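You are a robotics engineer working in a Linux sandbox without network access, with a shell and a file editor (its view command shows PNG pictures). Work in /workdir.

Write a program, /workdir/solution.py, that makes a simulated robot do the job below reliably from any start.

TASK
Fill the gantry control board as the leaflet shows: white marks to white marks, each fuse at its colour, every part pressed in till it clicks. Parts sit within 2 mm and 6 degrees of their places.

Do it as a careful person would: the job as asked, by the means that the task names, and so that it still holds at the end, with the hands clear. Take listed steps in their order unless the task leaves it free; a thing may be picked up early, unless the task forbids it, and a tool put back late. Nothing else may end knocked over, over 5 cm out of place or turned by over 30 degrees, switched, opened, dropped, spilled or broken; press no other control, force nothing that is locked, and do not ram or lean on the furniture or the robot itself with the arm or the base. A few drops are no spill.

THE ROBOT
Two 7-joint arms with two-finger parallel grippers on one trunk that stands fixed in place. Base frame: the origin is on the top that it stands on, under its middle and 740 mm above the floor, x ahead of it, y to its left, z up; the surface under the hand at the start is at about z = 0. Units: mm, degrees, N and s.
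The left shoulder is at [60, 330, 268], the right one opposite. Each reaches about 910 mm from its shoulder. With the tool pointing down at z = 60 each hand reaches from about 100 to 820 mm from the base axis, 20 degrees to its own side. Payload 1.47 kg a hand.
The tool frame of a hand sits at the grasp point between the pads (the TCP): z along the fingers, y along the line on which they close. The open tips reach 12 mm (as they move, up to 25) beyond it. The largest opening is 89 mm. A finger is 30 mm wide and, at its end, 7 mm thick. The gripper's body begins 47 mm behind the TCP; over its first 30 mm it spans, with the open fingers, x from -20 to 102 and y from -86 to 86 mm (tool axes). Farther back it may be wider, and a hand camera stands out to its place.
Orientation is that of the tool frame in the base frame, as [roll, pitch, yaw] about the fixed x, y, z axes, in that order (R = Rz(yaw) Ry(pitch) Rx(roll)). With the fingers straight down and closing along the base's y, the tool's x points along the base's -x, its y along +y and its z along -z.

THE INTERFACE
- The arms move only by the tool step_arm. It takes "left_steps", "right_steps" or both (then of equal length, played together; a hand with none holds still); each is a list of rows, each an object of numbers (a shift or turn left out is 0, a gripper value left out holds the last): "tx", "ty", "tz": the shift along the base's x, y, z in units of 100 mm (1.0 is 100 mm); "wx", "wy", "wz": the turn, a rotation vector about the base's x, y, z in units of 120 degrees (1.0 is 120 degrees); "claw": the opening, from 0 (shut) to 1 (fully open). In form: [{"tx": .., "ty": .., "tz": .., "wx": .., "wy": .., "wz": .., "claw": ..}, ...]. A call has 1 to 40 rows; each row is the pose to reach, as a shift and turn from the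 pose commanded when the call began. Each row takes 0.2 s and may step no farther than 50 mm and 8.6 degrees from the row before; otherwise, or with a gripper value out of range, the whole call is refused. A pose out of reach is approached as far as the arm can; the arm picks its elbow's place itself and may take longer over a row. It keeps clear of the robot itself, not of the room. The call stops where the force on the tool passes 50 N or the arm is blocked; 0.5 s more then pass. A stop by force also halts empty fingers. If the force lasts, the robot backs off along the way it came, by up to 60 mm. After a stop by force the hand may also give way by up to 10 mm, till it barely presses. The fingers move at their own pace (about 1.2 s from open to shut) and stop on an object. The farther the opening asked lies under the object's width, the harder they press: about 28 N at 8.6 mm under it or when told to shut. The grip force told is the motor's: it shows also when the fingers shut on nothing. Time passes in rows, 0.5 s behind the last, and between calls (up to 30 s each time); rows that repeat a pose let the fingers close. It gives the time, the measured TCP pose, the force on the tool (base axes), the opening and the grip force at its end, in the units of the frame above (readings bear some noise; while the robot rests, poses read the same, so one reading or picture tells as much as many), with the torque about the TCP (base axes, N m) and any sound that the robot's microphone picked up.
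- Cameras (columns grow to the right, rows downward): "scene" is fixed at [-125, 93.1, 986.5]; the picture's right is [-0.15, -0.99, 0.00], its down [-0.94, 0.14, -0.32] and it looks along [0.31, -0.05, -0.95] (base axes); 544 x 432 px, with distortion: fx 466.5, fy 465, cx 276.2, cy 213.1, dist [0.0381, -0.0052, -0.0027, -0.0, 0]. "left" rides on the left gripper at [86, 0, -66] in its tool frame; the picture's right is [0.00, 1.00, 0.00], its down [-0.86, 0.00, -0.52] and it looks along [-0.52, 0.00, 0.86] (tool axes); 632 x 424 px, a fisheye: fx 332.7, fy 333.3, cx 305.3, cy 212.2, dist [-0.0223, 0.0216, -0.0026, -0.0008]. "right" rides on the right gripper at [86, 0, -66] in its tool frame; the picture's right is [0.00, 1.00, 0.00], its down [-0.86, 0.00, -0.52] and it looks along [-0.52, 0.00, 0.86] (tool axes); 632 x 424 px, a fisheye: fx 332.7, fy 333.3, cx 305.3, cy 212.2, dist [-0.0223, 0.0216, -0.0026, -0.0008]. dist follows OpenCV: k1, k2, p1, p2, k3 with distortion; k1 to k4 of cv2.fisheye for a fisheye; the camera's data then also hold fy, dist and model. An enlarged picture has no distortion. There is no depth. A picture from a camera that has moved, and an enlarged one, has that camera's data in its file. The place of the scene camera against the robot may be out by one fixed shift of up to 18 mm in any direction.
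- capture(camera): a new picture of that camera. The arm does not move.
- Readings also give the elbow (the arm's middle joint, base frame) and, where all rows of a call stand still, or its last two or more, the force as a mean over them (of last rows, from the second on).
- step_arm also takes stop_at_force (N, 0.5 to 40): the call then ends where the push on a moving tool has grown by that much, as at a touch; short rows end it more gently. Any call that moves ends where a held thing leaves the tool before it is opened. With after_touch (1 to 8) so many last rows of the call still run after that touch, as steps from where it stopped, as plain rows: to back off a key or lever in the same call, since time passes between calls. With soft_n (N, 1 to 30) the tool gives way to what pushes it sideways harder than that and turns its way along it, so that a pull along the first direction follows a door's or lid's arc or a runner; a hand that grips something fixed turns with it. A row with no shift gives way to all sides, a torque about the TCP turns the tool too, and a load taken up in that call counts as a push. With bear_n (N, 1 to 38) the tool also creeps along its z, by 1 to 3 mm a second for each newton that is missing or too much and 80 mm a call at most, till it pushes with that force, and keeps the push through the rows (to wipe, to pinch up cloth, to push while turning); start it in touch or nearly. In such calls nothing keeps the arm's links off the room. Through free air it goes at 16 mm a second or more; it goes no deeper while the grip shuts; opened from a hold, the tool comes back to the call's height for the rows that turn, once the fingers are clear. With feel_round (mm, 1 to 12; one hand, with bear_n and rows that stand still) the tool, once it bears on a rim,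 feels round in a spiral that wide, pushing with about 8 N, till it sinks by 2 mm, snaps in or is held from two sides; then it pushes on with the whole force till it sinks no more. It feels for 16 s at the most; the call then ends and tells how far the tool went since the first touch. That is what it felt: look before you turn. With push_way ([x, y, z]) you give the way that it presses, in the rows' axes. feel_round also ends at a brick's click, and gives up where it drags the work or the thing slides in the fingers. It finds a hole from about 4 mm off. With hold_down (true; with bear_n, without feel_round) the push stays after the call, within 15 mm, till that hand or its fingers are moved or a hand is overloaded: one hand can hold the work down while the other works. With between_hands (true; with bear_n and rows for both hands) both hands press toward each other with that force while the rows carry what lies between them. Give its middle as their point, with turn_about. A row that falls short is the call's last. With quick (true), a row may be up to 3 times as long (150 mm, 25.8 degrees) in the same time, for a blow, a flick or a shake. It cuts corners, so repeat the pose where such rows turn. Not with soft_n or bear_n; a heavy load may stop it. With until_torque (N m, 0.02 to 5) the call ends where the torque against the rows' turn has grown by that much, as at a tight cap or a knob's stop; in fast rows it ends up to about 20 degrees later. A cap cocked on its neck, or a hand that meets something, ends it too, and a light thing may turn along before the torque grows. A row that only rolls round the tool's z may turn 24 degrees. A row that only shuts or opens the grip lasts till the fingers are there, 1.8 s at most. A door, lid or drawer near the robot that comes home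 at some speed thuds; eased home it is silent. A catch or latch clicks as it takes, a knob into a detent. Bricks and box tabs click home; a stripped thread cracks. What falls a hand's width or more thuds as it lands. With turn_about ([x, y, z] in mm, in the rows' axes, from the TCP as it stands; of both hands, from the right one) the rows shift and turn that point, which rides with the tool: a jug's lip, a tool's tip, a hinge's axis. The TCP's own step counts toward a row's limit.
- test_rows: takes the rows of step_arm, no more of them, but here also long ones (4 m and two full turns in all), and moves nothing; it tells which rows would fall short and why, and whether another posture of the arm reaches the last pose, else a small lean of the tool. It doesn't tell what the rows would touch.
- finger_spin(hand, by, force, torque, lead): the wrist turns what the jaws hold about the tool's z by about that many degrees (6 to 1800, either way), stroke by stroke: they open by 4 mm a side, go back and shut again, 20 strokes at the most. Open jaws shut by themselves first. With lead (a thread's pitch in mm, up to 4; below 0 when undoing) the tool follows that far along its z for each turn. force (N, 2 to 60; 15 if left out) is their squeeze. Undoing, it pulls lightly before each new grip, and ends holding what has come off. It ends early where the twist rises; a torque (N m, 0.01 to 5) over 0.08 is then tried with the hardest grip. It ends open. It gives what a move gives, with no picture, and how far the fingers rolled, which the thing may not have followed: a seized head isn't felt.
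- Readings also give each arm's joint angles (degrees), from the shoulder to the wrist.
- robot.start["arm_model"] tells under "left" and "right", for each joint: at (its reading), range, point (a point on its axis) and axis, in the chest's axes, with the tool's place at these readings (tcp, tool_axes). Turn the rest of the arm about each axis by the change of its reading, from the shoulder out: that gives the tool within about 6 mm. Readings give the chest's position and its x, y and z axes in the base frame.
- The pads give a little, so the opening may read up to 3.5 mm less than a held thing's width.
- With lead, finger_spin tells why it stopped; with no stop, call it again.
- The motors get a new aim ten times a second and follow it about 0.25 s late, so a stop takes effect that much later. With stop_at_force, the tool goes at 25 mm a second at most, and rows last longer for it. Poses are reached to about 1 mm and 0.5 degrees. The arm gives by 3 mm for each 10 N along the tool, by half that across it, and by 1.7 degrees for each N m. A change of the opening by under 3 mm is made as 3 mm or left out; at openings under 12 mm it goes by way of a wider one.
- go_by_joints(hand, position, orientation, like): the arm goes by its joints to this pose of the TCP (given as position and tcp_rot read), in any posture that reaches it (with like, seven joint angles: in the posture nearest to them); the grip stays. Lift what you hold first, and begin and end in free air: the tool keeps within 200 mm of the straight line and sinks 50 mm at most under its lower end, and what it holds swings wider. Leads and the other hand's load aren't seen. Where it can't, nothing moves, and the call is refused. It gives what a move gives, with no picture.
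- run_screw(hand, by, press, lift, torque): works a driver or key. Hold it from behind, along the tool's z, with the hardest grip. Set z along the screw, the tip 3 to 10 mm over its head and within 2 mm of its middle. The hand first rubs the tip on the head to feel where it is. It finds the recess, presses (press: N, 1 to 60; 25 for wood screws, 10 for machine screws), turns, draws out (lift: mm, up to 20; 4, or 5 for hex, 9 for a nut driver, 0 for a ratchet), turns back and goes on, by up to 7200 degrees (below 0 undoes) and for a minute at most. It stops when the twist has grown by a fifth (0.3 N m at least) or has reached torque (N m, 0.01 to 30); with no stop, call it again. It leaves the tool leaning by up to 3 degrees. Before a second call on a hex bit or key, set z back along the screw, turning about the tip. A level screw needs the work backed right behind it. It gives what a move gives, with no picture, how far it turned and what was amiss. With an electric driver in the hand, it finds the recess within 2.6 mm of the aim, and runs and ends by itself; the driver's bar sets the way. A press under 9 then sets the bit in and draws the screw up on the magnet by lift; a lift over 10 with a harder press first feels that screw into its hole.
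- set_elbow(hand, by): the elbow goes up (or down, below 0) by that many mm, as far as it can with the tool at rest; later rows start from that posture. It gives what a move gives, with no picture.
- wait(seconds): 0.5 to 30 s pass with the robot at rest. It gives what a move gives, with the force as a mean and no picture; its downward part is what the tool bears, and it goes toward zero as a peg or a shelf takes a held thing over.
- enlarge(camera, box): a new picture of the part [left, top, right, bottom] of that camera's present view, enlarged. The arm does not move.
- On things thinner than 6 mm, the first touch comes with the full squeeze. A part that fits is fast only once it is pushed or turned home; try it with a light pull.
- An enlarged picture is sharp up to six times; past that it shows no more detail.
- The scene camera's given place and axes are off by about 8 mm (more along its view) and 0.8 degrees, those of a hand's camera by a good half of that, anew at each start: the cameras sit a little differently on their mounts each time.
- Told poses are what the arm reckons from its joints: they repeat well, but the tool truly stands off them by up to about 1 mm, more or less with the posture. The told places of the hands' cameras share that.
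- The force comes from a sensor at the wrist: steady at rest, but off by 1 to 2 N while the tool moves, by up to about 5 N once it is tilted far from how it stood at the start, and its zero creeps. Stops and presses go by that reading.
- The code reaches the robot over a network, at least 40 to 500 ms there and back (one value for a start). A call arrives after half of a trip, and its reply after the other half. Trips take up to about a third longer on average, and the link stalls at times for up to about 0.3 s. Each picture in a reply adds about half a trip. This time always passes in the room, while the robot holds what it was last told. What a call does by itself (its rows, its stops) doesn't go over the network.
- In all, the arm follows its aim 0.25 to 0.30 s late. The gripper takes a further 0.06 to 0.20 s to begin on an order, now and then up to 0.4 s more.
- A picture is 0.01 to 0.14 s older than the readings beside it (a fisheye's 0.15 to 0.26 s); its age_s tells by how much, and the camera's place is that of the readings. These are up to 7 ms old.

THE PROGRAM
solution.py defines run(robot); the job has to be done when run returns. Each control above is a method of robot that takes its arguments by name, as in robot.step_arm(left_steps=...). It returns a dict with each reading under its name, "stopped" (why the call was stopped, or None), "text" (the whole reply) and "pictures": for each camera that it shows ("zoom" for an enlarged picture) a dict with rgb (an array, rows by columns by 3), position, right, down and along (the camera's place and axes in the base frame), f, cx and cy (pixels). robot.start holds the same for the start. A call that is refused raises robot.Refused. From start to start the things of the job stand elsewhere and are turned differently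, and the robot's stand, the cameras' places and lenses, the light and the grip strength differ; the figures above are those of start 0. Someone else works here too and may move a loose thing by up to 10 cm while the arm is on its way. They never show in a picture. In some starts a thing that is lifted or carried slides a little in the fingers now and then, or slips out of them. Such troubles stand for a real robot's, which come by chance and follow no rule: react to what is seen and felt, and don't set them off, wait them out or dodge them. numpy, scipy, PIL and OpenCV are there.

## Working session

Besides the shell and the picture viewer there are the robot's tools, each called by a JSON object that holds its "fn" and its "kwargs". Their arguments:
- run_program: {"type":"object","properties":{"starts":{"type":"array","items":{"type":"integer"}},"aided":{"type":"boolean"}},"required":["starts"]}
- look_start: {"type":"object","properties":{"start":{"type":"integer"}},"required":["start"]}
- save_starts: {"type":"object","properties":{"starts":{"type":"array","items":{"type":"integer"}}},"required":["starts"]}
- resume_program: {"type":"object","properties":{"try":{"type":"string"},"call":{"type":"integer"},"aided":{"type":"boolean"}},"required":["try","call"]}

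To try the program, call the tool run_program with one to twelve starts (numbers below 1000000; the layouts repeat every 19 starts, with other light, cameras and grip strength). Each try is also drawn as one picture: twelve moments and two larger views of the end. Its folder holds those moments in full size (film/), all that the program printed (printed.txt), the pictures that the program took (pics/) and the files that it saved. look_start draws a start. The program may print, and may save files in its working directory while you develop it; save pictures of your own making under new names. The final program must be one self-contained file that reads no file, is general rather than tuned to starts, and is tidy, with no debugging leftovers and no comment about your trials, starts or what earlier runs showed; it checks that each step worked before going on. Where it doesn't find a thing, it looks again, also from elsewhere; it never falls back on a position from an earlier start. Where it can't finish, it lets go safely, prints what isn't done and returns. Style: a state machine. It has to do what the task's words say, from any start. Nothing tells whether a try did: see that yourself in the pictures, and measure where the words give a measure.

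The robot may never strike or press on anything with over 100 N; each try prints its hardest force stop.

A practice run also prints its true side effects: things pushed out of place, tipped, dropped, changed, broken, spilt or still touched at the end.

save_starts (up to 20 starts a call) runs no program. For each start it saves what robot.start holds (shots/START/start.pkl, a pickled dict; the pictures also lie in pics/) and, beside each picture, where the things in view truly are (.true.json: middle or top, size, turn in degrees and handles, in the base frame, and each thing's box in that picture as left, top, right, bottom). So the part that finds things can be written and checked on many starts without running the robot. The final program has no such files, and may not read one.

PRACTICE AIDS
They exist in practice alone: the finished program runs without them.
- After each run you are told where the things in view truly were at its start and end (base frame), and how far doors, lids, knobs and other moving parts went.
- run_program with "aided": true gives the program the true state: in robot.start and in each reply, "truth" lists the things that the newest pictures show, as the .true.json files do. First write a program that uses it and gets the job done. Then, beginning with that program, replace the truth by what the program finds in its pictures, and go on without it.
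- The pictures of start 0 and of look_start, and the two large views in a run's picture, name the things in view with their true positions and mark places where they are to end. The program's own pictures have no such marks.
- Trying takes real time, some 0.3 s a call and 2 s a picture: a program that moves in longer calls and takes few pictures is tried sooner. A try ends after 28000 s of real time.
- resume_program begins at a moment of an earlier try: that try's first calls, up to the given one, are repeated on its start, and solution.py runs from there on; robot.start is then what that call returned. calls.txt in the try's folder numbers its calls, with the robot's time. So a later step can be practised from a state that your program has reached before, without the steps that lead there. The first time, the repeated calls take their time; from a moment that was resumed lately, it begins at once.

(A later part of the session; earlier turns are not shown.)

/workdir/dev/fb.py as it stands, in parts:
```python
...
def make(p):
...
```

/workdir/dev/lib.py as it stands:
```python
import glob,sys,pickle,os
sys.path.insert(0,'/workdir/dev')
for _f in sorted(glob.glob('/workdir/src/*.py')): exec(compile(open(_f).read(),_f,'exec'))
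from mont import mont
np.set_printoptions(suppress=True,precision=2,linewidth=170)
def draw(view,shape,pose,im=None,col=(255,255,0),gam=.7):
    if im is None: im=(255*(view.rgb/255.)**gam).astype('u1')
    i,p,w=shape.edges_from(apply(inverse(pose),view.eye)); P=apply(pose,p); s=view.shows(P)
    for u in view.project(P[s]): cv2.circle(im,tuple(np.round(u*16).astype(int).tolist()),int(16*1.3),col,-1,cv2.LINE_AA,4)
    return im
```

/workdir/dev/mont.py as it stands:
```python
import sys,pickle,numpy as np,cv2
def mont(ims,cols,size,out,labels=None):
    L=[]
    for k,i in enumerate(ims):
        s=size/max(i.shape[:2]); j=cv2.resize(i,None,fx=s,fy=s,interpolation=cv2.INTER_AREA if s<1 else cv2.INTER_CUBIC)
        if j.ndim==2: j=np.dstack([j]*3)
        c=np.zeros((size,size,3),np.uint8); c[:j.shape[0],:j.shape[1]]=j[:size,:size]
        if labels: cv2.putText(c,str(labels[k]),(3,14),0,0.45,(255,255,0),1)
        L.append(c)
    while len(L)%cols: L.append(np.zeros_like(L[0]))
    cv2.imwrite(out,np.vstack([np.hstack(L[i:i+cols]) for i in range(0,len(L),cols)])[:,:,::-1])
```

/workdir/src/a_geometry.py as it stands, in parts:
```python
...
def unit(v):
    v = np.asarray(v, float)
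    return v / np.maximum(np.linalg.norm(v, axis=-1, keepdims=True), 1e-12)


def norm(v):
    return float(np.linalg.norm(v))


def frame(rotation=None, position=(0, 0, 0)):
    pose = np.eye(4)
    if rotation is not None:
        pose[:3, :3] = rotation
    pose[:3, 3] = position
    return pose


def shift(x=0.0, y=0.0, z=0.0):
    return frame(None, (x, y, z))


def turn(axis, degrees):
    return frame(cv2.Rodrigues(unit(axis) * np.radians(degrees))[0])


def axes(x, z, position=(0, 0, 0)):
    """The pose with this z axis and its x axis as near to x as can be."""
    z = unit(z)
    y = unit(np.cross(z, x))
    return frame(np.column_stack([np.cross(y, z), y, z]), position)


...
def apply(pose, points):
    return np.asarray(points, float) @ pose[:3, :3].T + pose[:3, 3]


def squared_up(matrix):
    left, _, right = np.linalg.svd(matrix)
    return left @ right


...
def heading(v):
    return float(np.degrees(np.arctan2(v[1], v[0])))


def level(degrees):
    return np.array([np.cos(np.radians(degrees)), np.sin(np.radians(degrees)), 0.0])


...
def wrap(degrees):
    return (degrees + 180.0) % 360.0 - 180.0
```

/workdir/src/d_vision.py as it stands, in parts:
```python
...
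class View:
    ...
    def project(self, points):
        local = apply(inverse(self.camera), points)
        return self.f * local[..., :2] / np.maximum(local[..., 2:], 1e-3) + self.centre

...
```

```bash
cd /workdir
cat > src/b_shape.py <<'E'


# ------------------------------------------------------------------ shapes

SHARP, SMOOTH, PAINT, BRIGHT, DARK = range(5)


def about(width, middle=0.0):
    return middle - width / 2, middle + width / 2


def block(x, y, z):
    """A box as one row: its middle, its half sizes and its nine axis figures."""
    spans = np.array([x, y, z], float)
    return np.r_[spans.mean(1), np.ptp(spans, axis=1) / 2, np.eye(3).ravel()]


def posed(pose, boxes):
    boxes = np.atleast_2d(boxes)
    return np.c_[apply(pose, boxes[:, :3]), boxes[:, 3:6], (pose[:3, :3] @ boxes[:, 6:].reshape(-1, 3, 3)).reshape(-1, 9)]


def box_gaps(first, second):
    """The distance, at least, between each pair of boxes; below 0 where they overlap."""
    a, b = first[:, 6:].reshape(-1, 1, 3, 3), second[:, 6:].reshape(1, -1, 3, 3)
    half_a, half_b = first[:, None, 3:6], second[None, :, 3:6]
    rotation = a.transpose(0, 1, 3, 2) @ b
    size = np.abs(rotation)
    offset = ((second[None, :, :3] - first[:, None, :3])[..., None, :] @ a)[..., 0, :]
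    along_a = np.abs(offset) - half_a - (size * half_b[..., None, :]).sum(-1)
    along_b = np.abs((offset[..., None] * rotation).sum(-2)) - half_b - (size * half_a[..., None]).sum(-2)
    p, q = [1, 2, 0], [2, 0, 1]
    across = (np.abs(offset[..., q, None] * rotation[..., p, :] - offset[..., p, None] * rotation[..., q, :])
              - half_a[..., p, None] * size[..., q, :] - half_a[..., q, None] * size[..., p, :]
              - half_b[..., None, p] * size[..., q] - half_b[..., None, q] * size[..., p])
    length = np.sqrt(np.maximum(1 - rotation ** 2, 1e-9))
    across = np.where(length > 0.05, across / length, -np.inf).max((-1, -2))
    apart = [np.where(g.max(-1) > 0, np.linalg.norm(np.maximum(g, 0), axis=-1), g.max(-1)) for g in (along_a, along_b)]
    return np.maximum(np.maximum(*apart), across)


def point_gaps(points, boxes):
    """The distance of each point from each box."""
    local = ((points[:, None] - boxes[None, :, :3])[..., None, :] @ boxes[:, 6:].reshape(-1, 3, 3))[..., 0, :]
    return np.linalg.norm(np.maximum(np.abs(local) - boxes[:, 3:6], 0), axis=-1)


class Shape:
    """Convex solids with flat marks on them, and sample points along their edges."""

    def __init__(self):
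        self.lines, self.faces, self.solids, self.corners = [], [], [], []

    def prism(self, colour, outline, bottom, top, radius=0.0, smooth=False, foot=True):
        """An upright solid on a counter-clockwise outline. Its edges are rounded
        by radius; the upright ones of a smooth solid show only in its silhouette."""
        outline = np.asarray(outline, float)
        low = np.c_[outline, np.full(len(outline), bottom)]
        high = np.c_[outline, np.full(len(outline), top)]
        walls = unit(np.cross(np.roll(low, -1, 0) - low, Z))
        faces = [(high, Z, colour), (low, -Z, colour)]
        for i, wall in enumerate(walls):
            j = (i + 1) % len(walls)
            self.lines.append((high[i], high[j], wall, Z, radius, SHARP))
            self.lines.append((low[i], high[i], wall, walls[i - 1], 0.0 if smooth else radius,
                               SMOOTH if smooth else SHARP))
            if foot:
                self.lines.append((low[i], low[j], wall, -Z, radius, SHARP))
            faces.append((np.array([low[i], low[j], high[j], high[i]]), wall, colour))
        self.faces.append(faces)
        self.solids.append((np.vstack([walls, Z, -Z]), np.r_[(walls * low).sum(1), top, -bottom] - 0.45 * radius))
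        self.corners.append(np.vstack([low, high]))
        return self

    def box(self, colour, x, y, z, **options):
        return self.prism(colour, [(x[0], y[0]), (x[1], y[0]), (x[1], y[1]), (x[0], y[1])], *z, **options)

    def cylinder(self, colour, size, z, at=(0, 0), sides=24, **options):
        outline = [size / 2 * level(a)[:2] + at for a in np.arange(sides) * 360 / sides]
        return self.prism(colour, outline, *z, smooth=True, **options)

    def patch(self, colour, corners, normal, outlined=(0, 1, 2, 3)):
        """A flat mark on a face of the solid that was added last."""
        corners = np.asarray(corners, float)
        kind = {'white': BRIGHT, 'black': DARK}.get(colour, PAINT)
        for i in outlined:
            a, b = corners[i], corners[(i + 1) % len(corners)]
            out = unit(np.cross(b - a, normal))
            self.lines.append((a, b, normal, out * np.sign(out @ (a - corners.mean(0))), 0.0, kind))
        self.faces[-1].append((corners, normal, colour))
        return self

    def mark(self, colour, x, y, z, facing=1):
        """A rectangular mark; one of x, y and z is a number, the others are spans."""
        spans = [x, y, z]
        flat = next(i for i in range(3) if np.isscalar(spans[i]))
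        a, b = (i for i in range(3) if i != flat)
        corners = np.full((4, 3), float(spans[flat]))
        corners[:, a] = np.array(spans[a])[[0, 1, 1, 0]]
        corners[:, b] = np.array(spans[b])[[0, 0, 1, 1]]
        return self.patch(colour, corners, facing * np.eye(3)[flat])

    def finish(self, spacing=1.0):
        """Lay out the sample points and the tables that the other methods use."""
        a, b, first, second, radius, kind = (np.array(column) for column in zip(*self.lines))
        count = np.maximum(1, (np.linalg.norm(b - a, axis=1) / spacing - 0.7).astype(int))
        self.line = np.repeat(np.arange(len(a)), count)
        self.share = np.concatenate([(np.arange(n) + 1.0) / (n + 1) for n in count])
        self.points = a[self.line] + (b - a)[self.line] * self.share[:, None]
        self.tangent = unit(b - a)[self.line]
        self.first, self.second = first[self.line], second[self.line]
        self.radius, self.kind = radius[self.line], kind[self.line]
        self.normals = np.vstack([normals for normals, _ in self.solids])
        self.offsets = np.concatenate([offsets for _, offsets in self.solids])
        self.starts = np.cumsum([0] + [len(offsets) for _, offsets in self.solids[:-1]])
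        self.boxes = np.array([block(*zip(c.min(0), c.max(0))) for c in self.corners])
        self.hull = np.vstack(self.corners)
        self.low, self.high = self.hull.min(0), self.hull.max(0)
        self.middle, self.span = (self.low + self.high) / 2, norm(self.high - self.low) / 2
        faces = [(solid, *face) for solid, faces in enumerate(self.faces) for face in faces]
        self.face_solid = np.array([face[0] for face in faces])
        self.face_corners = np.vstack([face[1] for face in faces])
        self.face_starts = np.cumsum([0] + [len(face[1]) for face in faces])
        self.face_normals = np.array([face[2] for face in faces])
        self.face_colours = [face[3] for face in faces]
        return self

    def hides(self, points, eye):
        """Which of these points the solids hide from an eye (all in the shape's frame)."""
        rays = eye - points
        distance = np.linalg.norm(rays, axis=1, keepdims=True)
        depth = (self.offsets - 0.05 - points @ self.normals.T).astype(np.float32)
        slope = (rays / distance @ self.normals.T).astype(np.float32)
        slope[np.abs(slope) < 1e-6] = 1e-6
        reach = depth / slope
        enter = np.maximum.reduceat(np.where(slope < 0, reach, 0), self.starts, axis=1)
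        leave = np.minimum.reduceat(np.where(slope > 0, reach, np.inf), self.starts, axis=1)
        return (np.maximum(enter, 0) + 0.1 < np.minimum(leave, distance)).any(1)

    def edges_from(self, eye):
        """The edge samples that show from an eye: their numbers, places and weights."""
        rays = unit(eye - self.points)
        first, second = (self.first * rays).sum(1), (self.second * rays).sum(1)
        outline = (first > 0) != (second > 0)
        crease = (first > 0.1) & (second > 0.1) & (self.kind == SHARP)
        index = np.flatnonzero(np.where(self.kind >= PAINT, first > 0.2, outline | crease))
        corner = (self.first + self.second)[index]
        side = unit(np.cross(self.tangent[index], rays[index]))
        side *= np.sign((side * corner).sum(1))[:, None]
        side[crease[index]] = unit(corner[crease[index]])
        points = self.points[index] + self.radius[index, None] * (side - corner)
        weight = np.where(crease[index], np.where(self.radius[index] > 0, 0.15, 0.5), 1.0)
        free = ~self.hides(points, eye)
        return index[free], points[free], weight[free]

    def paint(self, canvas, project, eye, value):
        """Draw the faces that turn toward an eye (in the shape's frame), each in value(colour)."""
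        pixels = np.round(16 * np.clip(project(self.face_corners), -3000, 3000)).astype(np.int32)
        front = ((eye - self.face_corners[self.face_starts[:-1]]) * self.face_normals).sum(1) > 0
        order = -np.abs(eye[2] - self.boxes[self.face_solid, 2])
        for i in np.argsort(order, kind='stable'):
            if front[i]:
                corners = pixels[self.face_starts[i]:self.face_starts[i + 1]]
                cv2.fillConvexPoly(canvas, corners, value(self.face_colours[i]), cv2.LINE_8, 4)
        return canvas
E
cat > src/c_kit.py <<'E'


# ----------------------------------------------------------------- the kit
# A part's frame has its origin where it bears on its socket and, once it is
# seated, the board's axes. The board's frame lies on the table under its middle.

@dataclass(frozen=True)
class Hold:
    """Two opposite faces to grip: the axis across them, how far apart they are,
    their middle and their half sizes. A spare hold only serves to move the part."""
    axis: int
    width: float
    middle: tuple
    half: tuple
    spare: bool = False


@dataclass(eq=False)
class Kind:
    name: str
    shape: Shape
    colours: tuple
    holds: list
    rests: list
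    grip_depth: float
    turns: tuple = (0,)
    round: bool = False


def processor_kind():
    shape = Shape().box('blue', about(50), about(22.1), (2.5, 4)).mark('white', (-24.35, -20.85), about(11.8), 4)
    shape.box('metal', about(26, -1), about(12), (4, 12.9), radius=0.5)
    shape.box('metal', (18.4, 24.7), about(7.7), (4, 7.6), radius=0.8)
    for y in (-7.65, 7.65):
        shape.box('pins', about(39), about(0.7, y), (-6, 0))
    holds = [Hold(1, 12, (-1, 0, 8.5), (13, 0, 4.4)), Hold(0, 26, (-1, 0, 10.5), (0, 6, 2.4), True),
             Hold(1, 22.1, (0, 0, 2), (25, 0, 2), True)]
    return Kind('processor', shape.finish(), ('blue', 'metal', 'white'), holds, [Z], 7.5)


def driver_kind():
    shape = Shape().box('purple', about(23), about(20.2), (2.45, 4)).mark('white', (-10.7, -7.4), about(11.7), 4)
    shape.box('blue', about(13.8, 1.5), about(12.25), (4, 16.8))
    for y in (-7.6, 7.6):
        shape.box('pins', about(18.9), about(0.7, y), (-6, 0))
    holds = [Hold(1, 12.25, (1.5, 0, 10.4), (6.9, 0, 6.4)), Hold(0, 13.8, (1.5, 0, 10.4), (0, 6.1, 6.4)),
             Hold(1, 20.2, (0, 0, 2), (11.5, 0, 2), True), Hold(0, 23, (0, 0, 2), (0, 10, 2), True)]
    return Kind('driver', shape.finish(0.8), ('purple', 'blue', 'white'), holds, [Z], 11.0)


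def terminal_kind():
    shape = Shape().box('green', about(13), about(22), (0, 15.9), radius=0.7)
    shape.mark('white', (-5.87, -3.73), about(19.2), 15.9).mark('white', -6.5, about(19.2), (10.6, 15), -1)
    for y in (np.arange(4) - 1.5) * 5.08:
        shape.mark('black', (3.04, 5.6), about(3.75, y), 15.9).mark('black', 6.5, about(3.75, y), (4, 11.05))
    shape.prism('green', [(-3.3, -9), (1, -9), (3.5, -6.5), (3.5, 6.5), (1, 9), (-3.3, 9)], -8, 0)
    holds = [Hold(1, 22, (0, 0, 8), (6.5, 0, 8)), Hold(0, 13, (0, 0, 8), (0, 11, 8))]
    return Kind('terminal block', shape.finish(0.8), ('green', 'black', 'white'), holds, [Z, X, -X], 11.0)


def capacitor_kind():
    shape = Shape().cylinder('brown', 18, (0, 31.3), sides=36, radius=0.3)
    stripe = [9.05 * level(a) for a in np.linspace(-90 - STRIPE, -90 + STRIPE, 5)]
    for i, (a, b) in enumerate(zip(stripe, stripe[1:])):
        shape.patch('white', [a + 0.3 * Z, b + 0.3 * Z, b + 31 * Z, a + 31 * Z], unit(a + b),
                    outlined={0: (3,), 3: (1,)}.get(i, ()))
    shape.patch('metal', [7.5 * level(a) + 31.3 * Z for a in range(0, 360, 30)], Z, outlined=())
    shape.cylinder('metal', 2.4, (-7.3, 0), (0, 3.95), sides=8).cylinder('metal', 1.4, (-7.3, 0), (0, -3.95), sides=8)
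    holds = [Hold(1, 18, (0, 0, 15.6), (3, 0, 15.6))]
    rests = [level(a) for a in range(0, 360, 30)] + [Z]
    return Kind('capacitor', shape.finish(0.8), ('brown', 'metal', 'white'), holds, rests, 12.0, round=True)


def fuse_kind(colour):
    shape = Shape().box(colour, about(19), about(5.4), (0, 12.9), radius=0.5)
    for x in (-4.75, 4.75):
        shape.box('metal', about(5.4, x), about(0.7), (-6.95, 0))
    holds = [Hold(0, 19, (0, 0, 6.5), (0, 2.7, 6.4)), Hold(1, 5.4, (0, 0, 6.5), (9.5, 0, 6.4), True),
             Hold(2, 19.85, (0, 0, 3), (7.5, 2.7, 0), True)]
    return Kind(colour + ' fuse', shape.finish(0.6), (colour, 'metal'), holds, [Y, Z], 8.0, turns=(0, 180))


def relay_kind():
    shape = Shape().box('black', about(27), about(27), (0, 25), radius=1.2).mark('white', (-11.9, -8.1), about(20.2), 25)
    for y in (-8.45, 8.45):
        shape.box('pins', about(6.3), about(0.8, y), (-10, 0))
    shape.box('pins', about(0.8, 8.45), about(6.3), (-10, 0)).box('pins', about(6.3, -8.5), about(0.8), (-10, 0))
    holds = [Hold(1, 27, (0, 0, 12.5), (13.5, 0, 12.5)), Hold(0, 27, (0, 0, 12.5), (0, 13.5, 12.5))]
    return Kind('relay', shape.finish(), ('black', 'white'), holds, [Z], 15.0)


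STRIPE = 22.0
PROCESSOR, DRIVER, TERMINAL, CAPACITOR, RELAY = (
    make() for make in (processor_kind, driver_kind, terminal_kind, capacitor_kind, relay_kind))
YELLOW_FUSE, BLUE_FUSE, RED_FUSE = (fuse_kind(colour) for colour in ('yellow', 'blue', 'red'))
KINDS = [PROCESSOR, DRIVER, TERMINAL, CAPACITOR, YELLOW_FUSE, BLUE_FUSE, RED_FUSE, RELAY]
BOARD_TOP = 10.4


@dataclass(eq=False)
class Socket:
    name: str
    kind: Kind
    place: tuple
    size: tuple
    colour: str
    mark: tuple

    @property
    def seat(self):
        return shift(*self.place, BOARD_TOP + self.size[2])


# In the order of the leaflet's steps. A mark is its colour, offset and size.
SOCKETS = [
    Socket('PROCESSOR', PROCESSOR, (22, -98), (46, 21, 8), 'black', ('white', (-27.6, 0), (3.55, 21.2))),
    *(Socket('DRIVER ' + name, DRIVER, (6, y), (25, 21, 8), 'black', ('white', (-17, 0), (3.55, 21.2)))
      for name, y in zip('XYZ', (85, 37, -11))),
    *(Socket('MOTOR ' + name, TERMINAL, (56, y), (13, 24, 10), 'green', ('white', (-11, 0), (3.55, 21.2)))
      for name, y in zip('XYZ', (85, 37, -11))),
    Socket('2200 uF', CAPACITOR, (32, -54), (20.8, 20.8, 9), 'white', ('white', (0, -15), (14.4, 3.2))),
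    *(Socket(name, kind, (-50, y), (22, 9, 8.6), 'black', (kind.colours[0], (-16.2, 0), (4.5, 14.2)))
      for name, kind, y in (('20 A', YELLOW_FUSE, -74), ('15 A', BLUE_FUSE, -44), ('10 A', RED_FUSE, -14))),
    *(Socket('RELAY ' + name, RELAY, (-48, y), (30, 30, 12), 'white', ('white', (-19.6, 0), (3.55, 21.2)))
      for name, y in zip('AB', (88, 36))),
]


def board_shape(spacing):
    shape = Shape().box('green', about(160), about(240), (BOARD_TOP - 1.6, BOARD_TOP + 0.25), foot=False)
    for socket in SOCKETS:
        colour, offset, size = socket.mark
        shape.mark(colour, *(about(s, p + o) for s, p, o in zip(size, socket.place, offset)), BOARD_TOP + 0.25)
    for socket in SOCKETS:
        (x, y), height = socket.place, (BOARD_TOP, BOARD_TOP + socket.size[2])
        if socket.kind.round:
            shape.cylinder(socket.colour, socket.size[0], height, (x, y), foot=False)
        else:
            shape.box(socket.colour, about(socket.size[0], x), about(socket.size[1], y), height, foot=False)
    return shape.finish(spacing)


BOARD, COARSE_BOARD = board_shape(1.2), board_shape(3.0)
BOARD_BOXES = np.vstack([BOARD.boxes[1:], block(about(160), about(240), (0, BOARD_TOP + 1.5)),
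                         block(about(166), about(251), (0, 3.5)),
                         *(block(about(7, x), about(7, y), (0, 7)) for x in (-44, 44) for y in (-122.5, 122.5)),
                         *(block(about(6, x), about(6, y), (0, BOARD_TOP + 3)) for x in (-75, 75) for y in (-115, 115))])
HOLDER = Shape().box('pink', about(96), about(132), (0, 16), radius=0.6).finish(3.0)

# The leaflet's frame lies under the middle of its lower edge; the card leans back along x.
CARD_LEAN, CARD_SIZE = 35.0, (323.0, 420.0)
CARD_IN_LEAFLET = turn(Y, CARD_LEAN - 90)
CARD = Shape().box('white', (0, CARD_SIZE[0]), about(CARD_SIZE[1]), (-2, 0)).finish(6.0)
LEAFLET_BOXES = np.vstack([posed(CARD_IN_LEAFLET, block((0, CARD_SIZE[0]), about(CARD_SIZE[1]), (-110, 3))),
                           block((60, 200), about(CARD_SIZE[1]), (0, 80))])
E
cat > src/e_body.py <<'E'


# ------------------------------------------------------- the robot's body

HANDS = ('left', 'right')
OTHER = {'left': 'right', 'right': 'left'}
SIDE = {'left': 1.0, 'right': -1.0}
FULL_OPENING = 89.0
PAD_HALF_WIDTH, FINGER_THICKNESS = 15.0, 7.0
CAMERA_IN_TOOL = frame(np.column_stack([Y, unit((-0.855, 0, -0.519)), unit((-0.519, 0, 0.855))]), (86, 0, -66))
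MAST = np.array([block((-110, 52), about(92), (0, 45)), block((-110, 56), about(56), (0, 100)),
                 block((-200, 20), about(56), (0, 1100))])
TABLE = block((-300, 900), about(2000), (-100, 0))[None]


def tip_reach(opening):
    """How far the fingertips stand beyond the TCP."""
    return 25.1 - 50 + np.sqrt(50 ** 2 - ((opening - 22) / 2) ** 2)


def finger_boxes(narrow, wide):
    """The room that the fingers take between two openings, in the tool's frame."""
    tip, inner, outer = tip_reach(np.clip(22, narrow, wide)), narrow / 2, wide / 2
    spans = [(about(2 * PAD_HALF_WIDTH), FINGER_THICKNESS, (tip - 41, tip)), (about(17), 12.5, (tip - 36, tip - 4.5))]
    return np.array([block(x, (side * inner, side * (outer + thickness)), z)
                     for x, thickness, z in spans for side in (1, -1)])


def palm_boxes(opening):
    """The gripper above its fingers, with the camera and the wrist, in the tool's frame."""
    return np.array([block(about(28), about(opening + 36), (-48, tip_reach(opening) - 34)),
                     block(about(18), about(104 + 0.8 * opening), (-88, -24)),
                     block((-26, 33), about(104), (-100, -44)), block((-37, 37), about(104), (-150, -100)),
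                     block((-58, -26), about(42), (-120, -75)), block((72, 110), about(46), (-100, -55)),
                     block((30, 85), about(14), (-128, -85))])


def finger_shape(opening):
    """What the fingers hide from a camera."""
    shape = Shape()
    for box in np.vstack([finger_boxes(opening, opening), palm_boxes(opening)[1:3]]):
        shape.box('black', *zip(box[:3] - box[3:6] - 0.4, box[:3] + box[3:6] + 0.4))
    return shape.finish(1000.0)


class Arm:
    """The kinematics of one arm, and balls that stand for its links."""

    # Each ball: the joints before it, its place when all joints read 0 (from the
    # arm's foot, y toward the robot's middle) and its radius.
    BALLS = ([(0, (0, 0, z), 50) for z in (20, 55, 90, 125, 160, 195)]
             + [(1, (0, y, z), 54) for y, z in ((0, 230), (-5, 270), (35, 268))]
             + [(2, (0, 72, z), 48) for z in (262, 305, 350, 395)] + [(2, (0, 15, 430), 52)]
             + [(3, (10, 0, 495), 52), (3, (52, 0, 561), 58), (4, (45, 55, 561), 50), (4, (45, -55, 561), 50)]
             + [(4, (-25, 0, z), 48) for z in (640, 690, 740)]
             + [(5, (-25, 0, 790), 48), (5, (-25, 0, 845), 58), (5, (-25, 35, 900), 48), (5, (-25, -35, 900), 48)]
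             + [(6, (-101, 0, z), 46) for z in (880, 920, 960, 1000)])
    FIRST_OUTER_BALL = 21

    def __init__(self, hand, start):
        model, chest = start['arm_model'][hand], np.array(start['chest position'])
        self.limits = np.array(model['range'], float)
        self.points, self.axes = np.array(model['point']) + chest, unit(model['axis'])
        links = self.links(-np.array(model['at']))
        self.tool = links[7] @ frame(squared_up(np.array(model['tool_axes']).T), np.array(model['tcp']) + chest)
        self.points = np.array([apply(link, point) for link, point in zip(links, self.points)])
        self.axes = np.array([link[:3, :3] @ axis for link, axis in zip(links, self.axes)])
        self.foot, self.side = self.points[0] * (1, 1, 0), SIDE[hand]
        self.ball_links = np.array([ball[0] for ball in self.BALLS])
        self.ball_places = np.array([ball[1] for ball in self.BALLS]) * (1, -self.side, 1) + self.foot
        self.radii = np.array([ball[2] for ball in self.BALLS], float)

    def links(self, joints):
        links = [np.eye(4)]
        for point, axis, angle in zip(self.points, self.axes, np.radians(joints)):
            rotation = cv2.Rodrigues(axis * angle)[0]
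            links.append(links[-1] @ frame(rotation, point - rotation @ point))
        return np.array(links)

    def pose(self, joints):
        return self.links(joints)[7] @ self.tool

    def balls(self, joints):
        links = self.links(joints)[self.ball_links]
        return (links[:, :3, :3] @ self.ball_places[..., None])[..., 0] + links[:, :3, 3]

    def solve(self, pose, near=None):
        """Joint angles for a tool pose, well inside their limits, or None. Without
        angles to stay near, the elbow is up and the wrist as straight as it can be."""
        if near is not None:
            return self.settle(pose, np.array(near, float), False)
        wrist = pose[:3, 3] - 220 * pose[:3, 2] - self.foot
        far = norm(wrist[:2])
        joints = np.array([-self.side * heading(wrist), (far - 330) / 8, 0, np.clip(215 - far / 4.5, 60, 170), 0, 50, 0])
        flange = self.links(joints)[4][:3, :3].T @ pose[:3, 2]
        options = []
        for roll, bend in itertools.product(range(-120, 121, 30), range(-20, 141, 20)):
            trial = np.r_[0, 0, 0, 0, roll, bend]
            direction = turn(self.axes[4], roll)[:3, :3] @ turn(self.axes[5], bend)[:3, :3] @ self.tool[:3, 2]
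            options.append((direction @ flange - abs(roll) / 3000, trial[4], trial[5]))
        joints[4:6] = max(options)[1:]
        rest = self.pose(joints)[:3, :3].T @ pose[:3, 0]
        joints[6] = heading(rest) * np.sign(self.axes[6] @ self.tool[:3, 2])
        return self.settle(pose, joints, True)

    def settle(self, pose, joints, straighten):
        ease = np.array([1, 1, 0.5, 1, 0.8, 1, 1])
        for count in range(40):
            links = self.links(joints)
            now = links[7] @ self.tool
            error = np.r_[(pose - now)[:3, 3] / 300, cv2.Rodrigues(pose[:3, :3] @ now[:3, :3].T)[0].ravel()]
            shaping = straighten and count < 8
            if norm(error) < 1e-3 and not shaping:
                inside = (joints > self.limits[:, 0] + (6, 4, 6, 8, 6, 4, 8)) & (joints < self.limits[:, 1] - (6, 4, 6, 3, 6, 4, 8))
                return joints if inside.all() else None
            spin = (links[:7, :3, :3] @ self.axes[..., None])[..., 0]
            pivots = (links[:7, :3, :3] @ self.points[..., None])[..., 0] + links[:7, :3, 3]
            slopes = np.c_[np.cross(spin, now[:3, 3] - pivots) / 300, spin].T * ease
            wish = -np.radians(joints) * (0, 0, 0.8, 0, 0.05, 0, 0) * shaping
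            step = wish + slopes.T @ np.linalg.solve(slopes @ slopes.T + 1e-4 * np.eye(6), error - slopes @ wish)
            joints = joints + np.degrees(ease * step * min(1.0, 0.5 / max(np.abs(step).max(), 1e-9)))
            if straighten:
                joints[[0, 2, 4, 6]] = wrap(joints[[0, 2, 4, 6]])
        return None
E
cat > dev/t_ik.py <<'E'
from lib import *
import time
st=pickle.load(open('/workdir/shots/4/start.pkl','rb'))
rng=np.random.default_rng(0)
for h in HANDS:
    a=Arm(h,st); print(a.pose(st[h+'_joint angles'])[:3,3],st[h+'_position'])
    t=time.time(); ok=0;N=300;Q=[]
    for i in range(N):
        az=rng.uniform(-30,100);r=rng.uniform(200,680)
        p=a.foot+r*level(-a.side*az)+Z*rng.uniform(30,300); d=-Z+rng.normal(0,.15,3)*(1,1,0)
        q=a.solve(axes(level(rng.uniform(0,360)),d,p)); ok+=q is not None
        if q is not None: Q.append(q)
    print(ok/N,(time.time()-t)/N,np.min(Q,0),np.max(Q,0))
    s=a.side
    for x in (Z,-Z): print(a.solve(axes(x,-s*Y,(300,s*25,200))))
E
cd dev; python3 t_ik.py
```

```text
[503.45 358.94 287.58] [503.7, 358.9, 287.4]
0.8833333333333333 0.004050881067911784 [ -35.62  -73.23   -1.29   35.84  -33.36    5.41 -166.42] [101.99  59.97   0.91 177.9   35.97  99.71 166.3 ]
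[  15.37   -4.69   -0.15  164.    104.27   84.67 -159.98]
[ 15.37  -4.68  -0.15 164.01 104.27  84.68  20.01]
[511.7  -61.64 275.32] [511.8, -60.8, 275.8]
0.9 0.003959539731343587 [ -28.93  -75.15   -0.94   40.74  -51.82   10.83 -166.6 ] [102.67  61.18   1.77 177.6   50.45  98.46 166.28]
[  15.34   -4.68   -0.15  164.    104.25   84.68 -159.99]
[ 15.33  -4.66  -0.15 163.97 104.24  84.68  20.02]
```

```bash
cd /workdir; ls -la . src dev; cat src/a_geometry.py
```

```text
.:
total 44
drwxr-xr-x  9 agent agent 4096 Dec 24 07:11 .
drwxr-xr-x 22 root  root  4096 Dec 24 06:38 ..
drwxr-xr-x  3 agent agent 4096 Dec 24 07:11 dev
drwxr-xr-x  2 agent agent 4096 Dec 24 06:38 pics
drwxr-xr-x 10 agent agent 4096 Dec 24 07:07 runs
drwxr-xr-x 21 agent agent 4096 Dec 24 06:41 shots
-rw-r--r--  1 agent agent 1213 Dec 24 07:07 solution.py
drwxr-xr-x  2 agent agent 4096 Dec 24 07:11 src
drwxr-xr-x  3 agent agent 4096 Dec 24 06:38 start0
drwxr-xr-x  2 agent agent 4096 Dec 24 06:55 viz

dev:
total 52
drwxr-xr-x 3 agent agent 4096 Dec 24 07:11 .
drwxr-xr-x 9 agent agent 4096 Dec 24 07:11 ..
drwxr-xr-x 2 agent agent 4096 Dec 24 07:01 __pycache__
-rw-r--r-- 1 agent agent 2277 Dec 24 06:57 ba0.py
-rw-r--r-- 1 agent agent 2846 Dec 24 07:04 fb.py
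-rw-r--r-- 1 agent agent 1435 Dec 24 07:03 fitdims.py
-rw-r--r-- 1 agent agent 3903 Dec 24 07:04 fp.py
-rw-r--r-- 1 agent agent 3022 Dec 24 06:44 h.py
-rw-r--r-- 1 agent agent 1319 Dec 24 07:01 kin0.py
-rw-r--r-- 1 agent agent  584 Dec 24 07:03 lib.py
-rw-r--r-- 1 agent agent  610 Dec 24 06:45 mont.py
-rw-r--r-- 1 agent agent  663 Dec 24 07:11 t_ik.py
-rw-r--r-- 1 agent agent  677 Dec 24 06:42 tab.py

src:
total 48
drwxr-xr-x 2 agent agent 4096 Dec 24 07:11 .
drwxr-xr-x 9 agent agent 4096 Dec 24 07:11 ..
-rw-r--r-- 1 agent agent 2659 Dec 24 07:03 a_geometry.py
-rw-r--r-- 1 agent agent 9066 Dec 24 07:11 b_shape.py
-rw-r--r-- 1 agent agent 7651 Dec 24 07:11 c_kit.py
-rw-r--r-- 1 agent agent 6901 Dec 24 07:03 d_vision.py
-rw-r--r-- 1 agent agent 6824 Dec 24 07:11 e_body.py
"""Fill the gantry control board as its leaflet shows.

Parts are found by colour and measured by fitting their shapes to the edges in
the hand cameras' pictures. A part that lies on its side is passed from hand to
hand, so that every part goes into its socket from straight above. Lengths are
in mm, angles in degrees unless a name says otherwise, poses are 4 x 4 matrices.
"""
import itertools
import warnings
from dataclasses import dataclass, field

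import cv2
import numpy as np
from scipy.optimize import least_squares
from scipy.spatial.transform import Rotation

X, Y, Z = np.eye(3)


# ---------------------------------------------------------------- geometry

def unit(v):
    v = np.asarray(v, float)
    return v / np.maximum(np.linalg.norm(v, axis=-1, keepdims=True), 1e-12)


def norm(v):
    return float(np.linalg.norm(v))


def frame(rotation=None, position=(0, 0, 0)):
    pose = np.eye(4)
    if rotation is not None:
        pose[:3, :3] = rotation
    pose[:3, 3] = position
    return pose


def shift(x=0.0, y=0.0, z=0.0):
    return frame(None, (x, y, z))


def turn(axis, degrees):
    return frame(cv2.Rodrigues(unit(axis) * np.radians(degrees))[0])


def axes(x, z, position=(0, 0, 0)):
    """The pose with this z axis and its x axis as near to x as can be."""
    z = unit(z)
    y = unit(np.cross(z, x))
    return frame(np.column_stack([np.cross(y, z), y, z]), position)


def inverse(pose):
    return frame(pose[:3, :3].T, -pose[:3, :3].T @ pose[:3, 3])


def apply(pose, points):
    return np.asarray(points, float) @ pose[:3, :3].T + pose[:3, 3]


def squared_up(matrix):
    left, _, right = np.linalg.svd(matrix)
    return left @ right


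def twist(step):
    """A pose from three shifts and a rotation vector in degrees."""
    return frame(cv2.Rodrigues(np.radians(step[3:6]))[0], step[:3])


def untwist(pose):
    return np.r_[pose[:3, 3], Rotation.from_matrix(pose[:3, :3]).as_rotvec(degrees=True)]


def gap(a, b):
    """How far two poses are apart, in mm and in degrees."""
    step = untwist(inverse(a) @ b)
    return norm(step[:3]), norm(step[3:])


def moved(pose, by):
    """The pose shifted along the base's axes."""
    return frame(None, by) @ pose


def placed(pose, position):
    return frame(pose[:3, :3], position)


def heading(v):
    return float(np.degrees(np.arctan2(v[1], v[0])))


def level(degrees):
    return np.array([np.cos(np.radians(degrees)), np.sin(np.radians(degrees)), 0.0])


def lean(v):
    """The angle between a direction and straight up."""
    return float(np.degrees(np.arccos(np.clip(unit(v)[2], -1, 1))))


def wrap(degrees):
    return (degrees + 180.0) % 360.0 - 180.0
```

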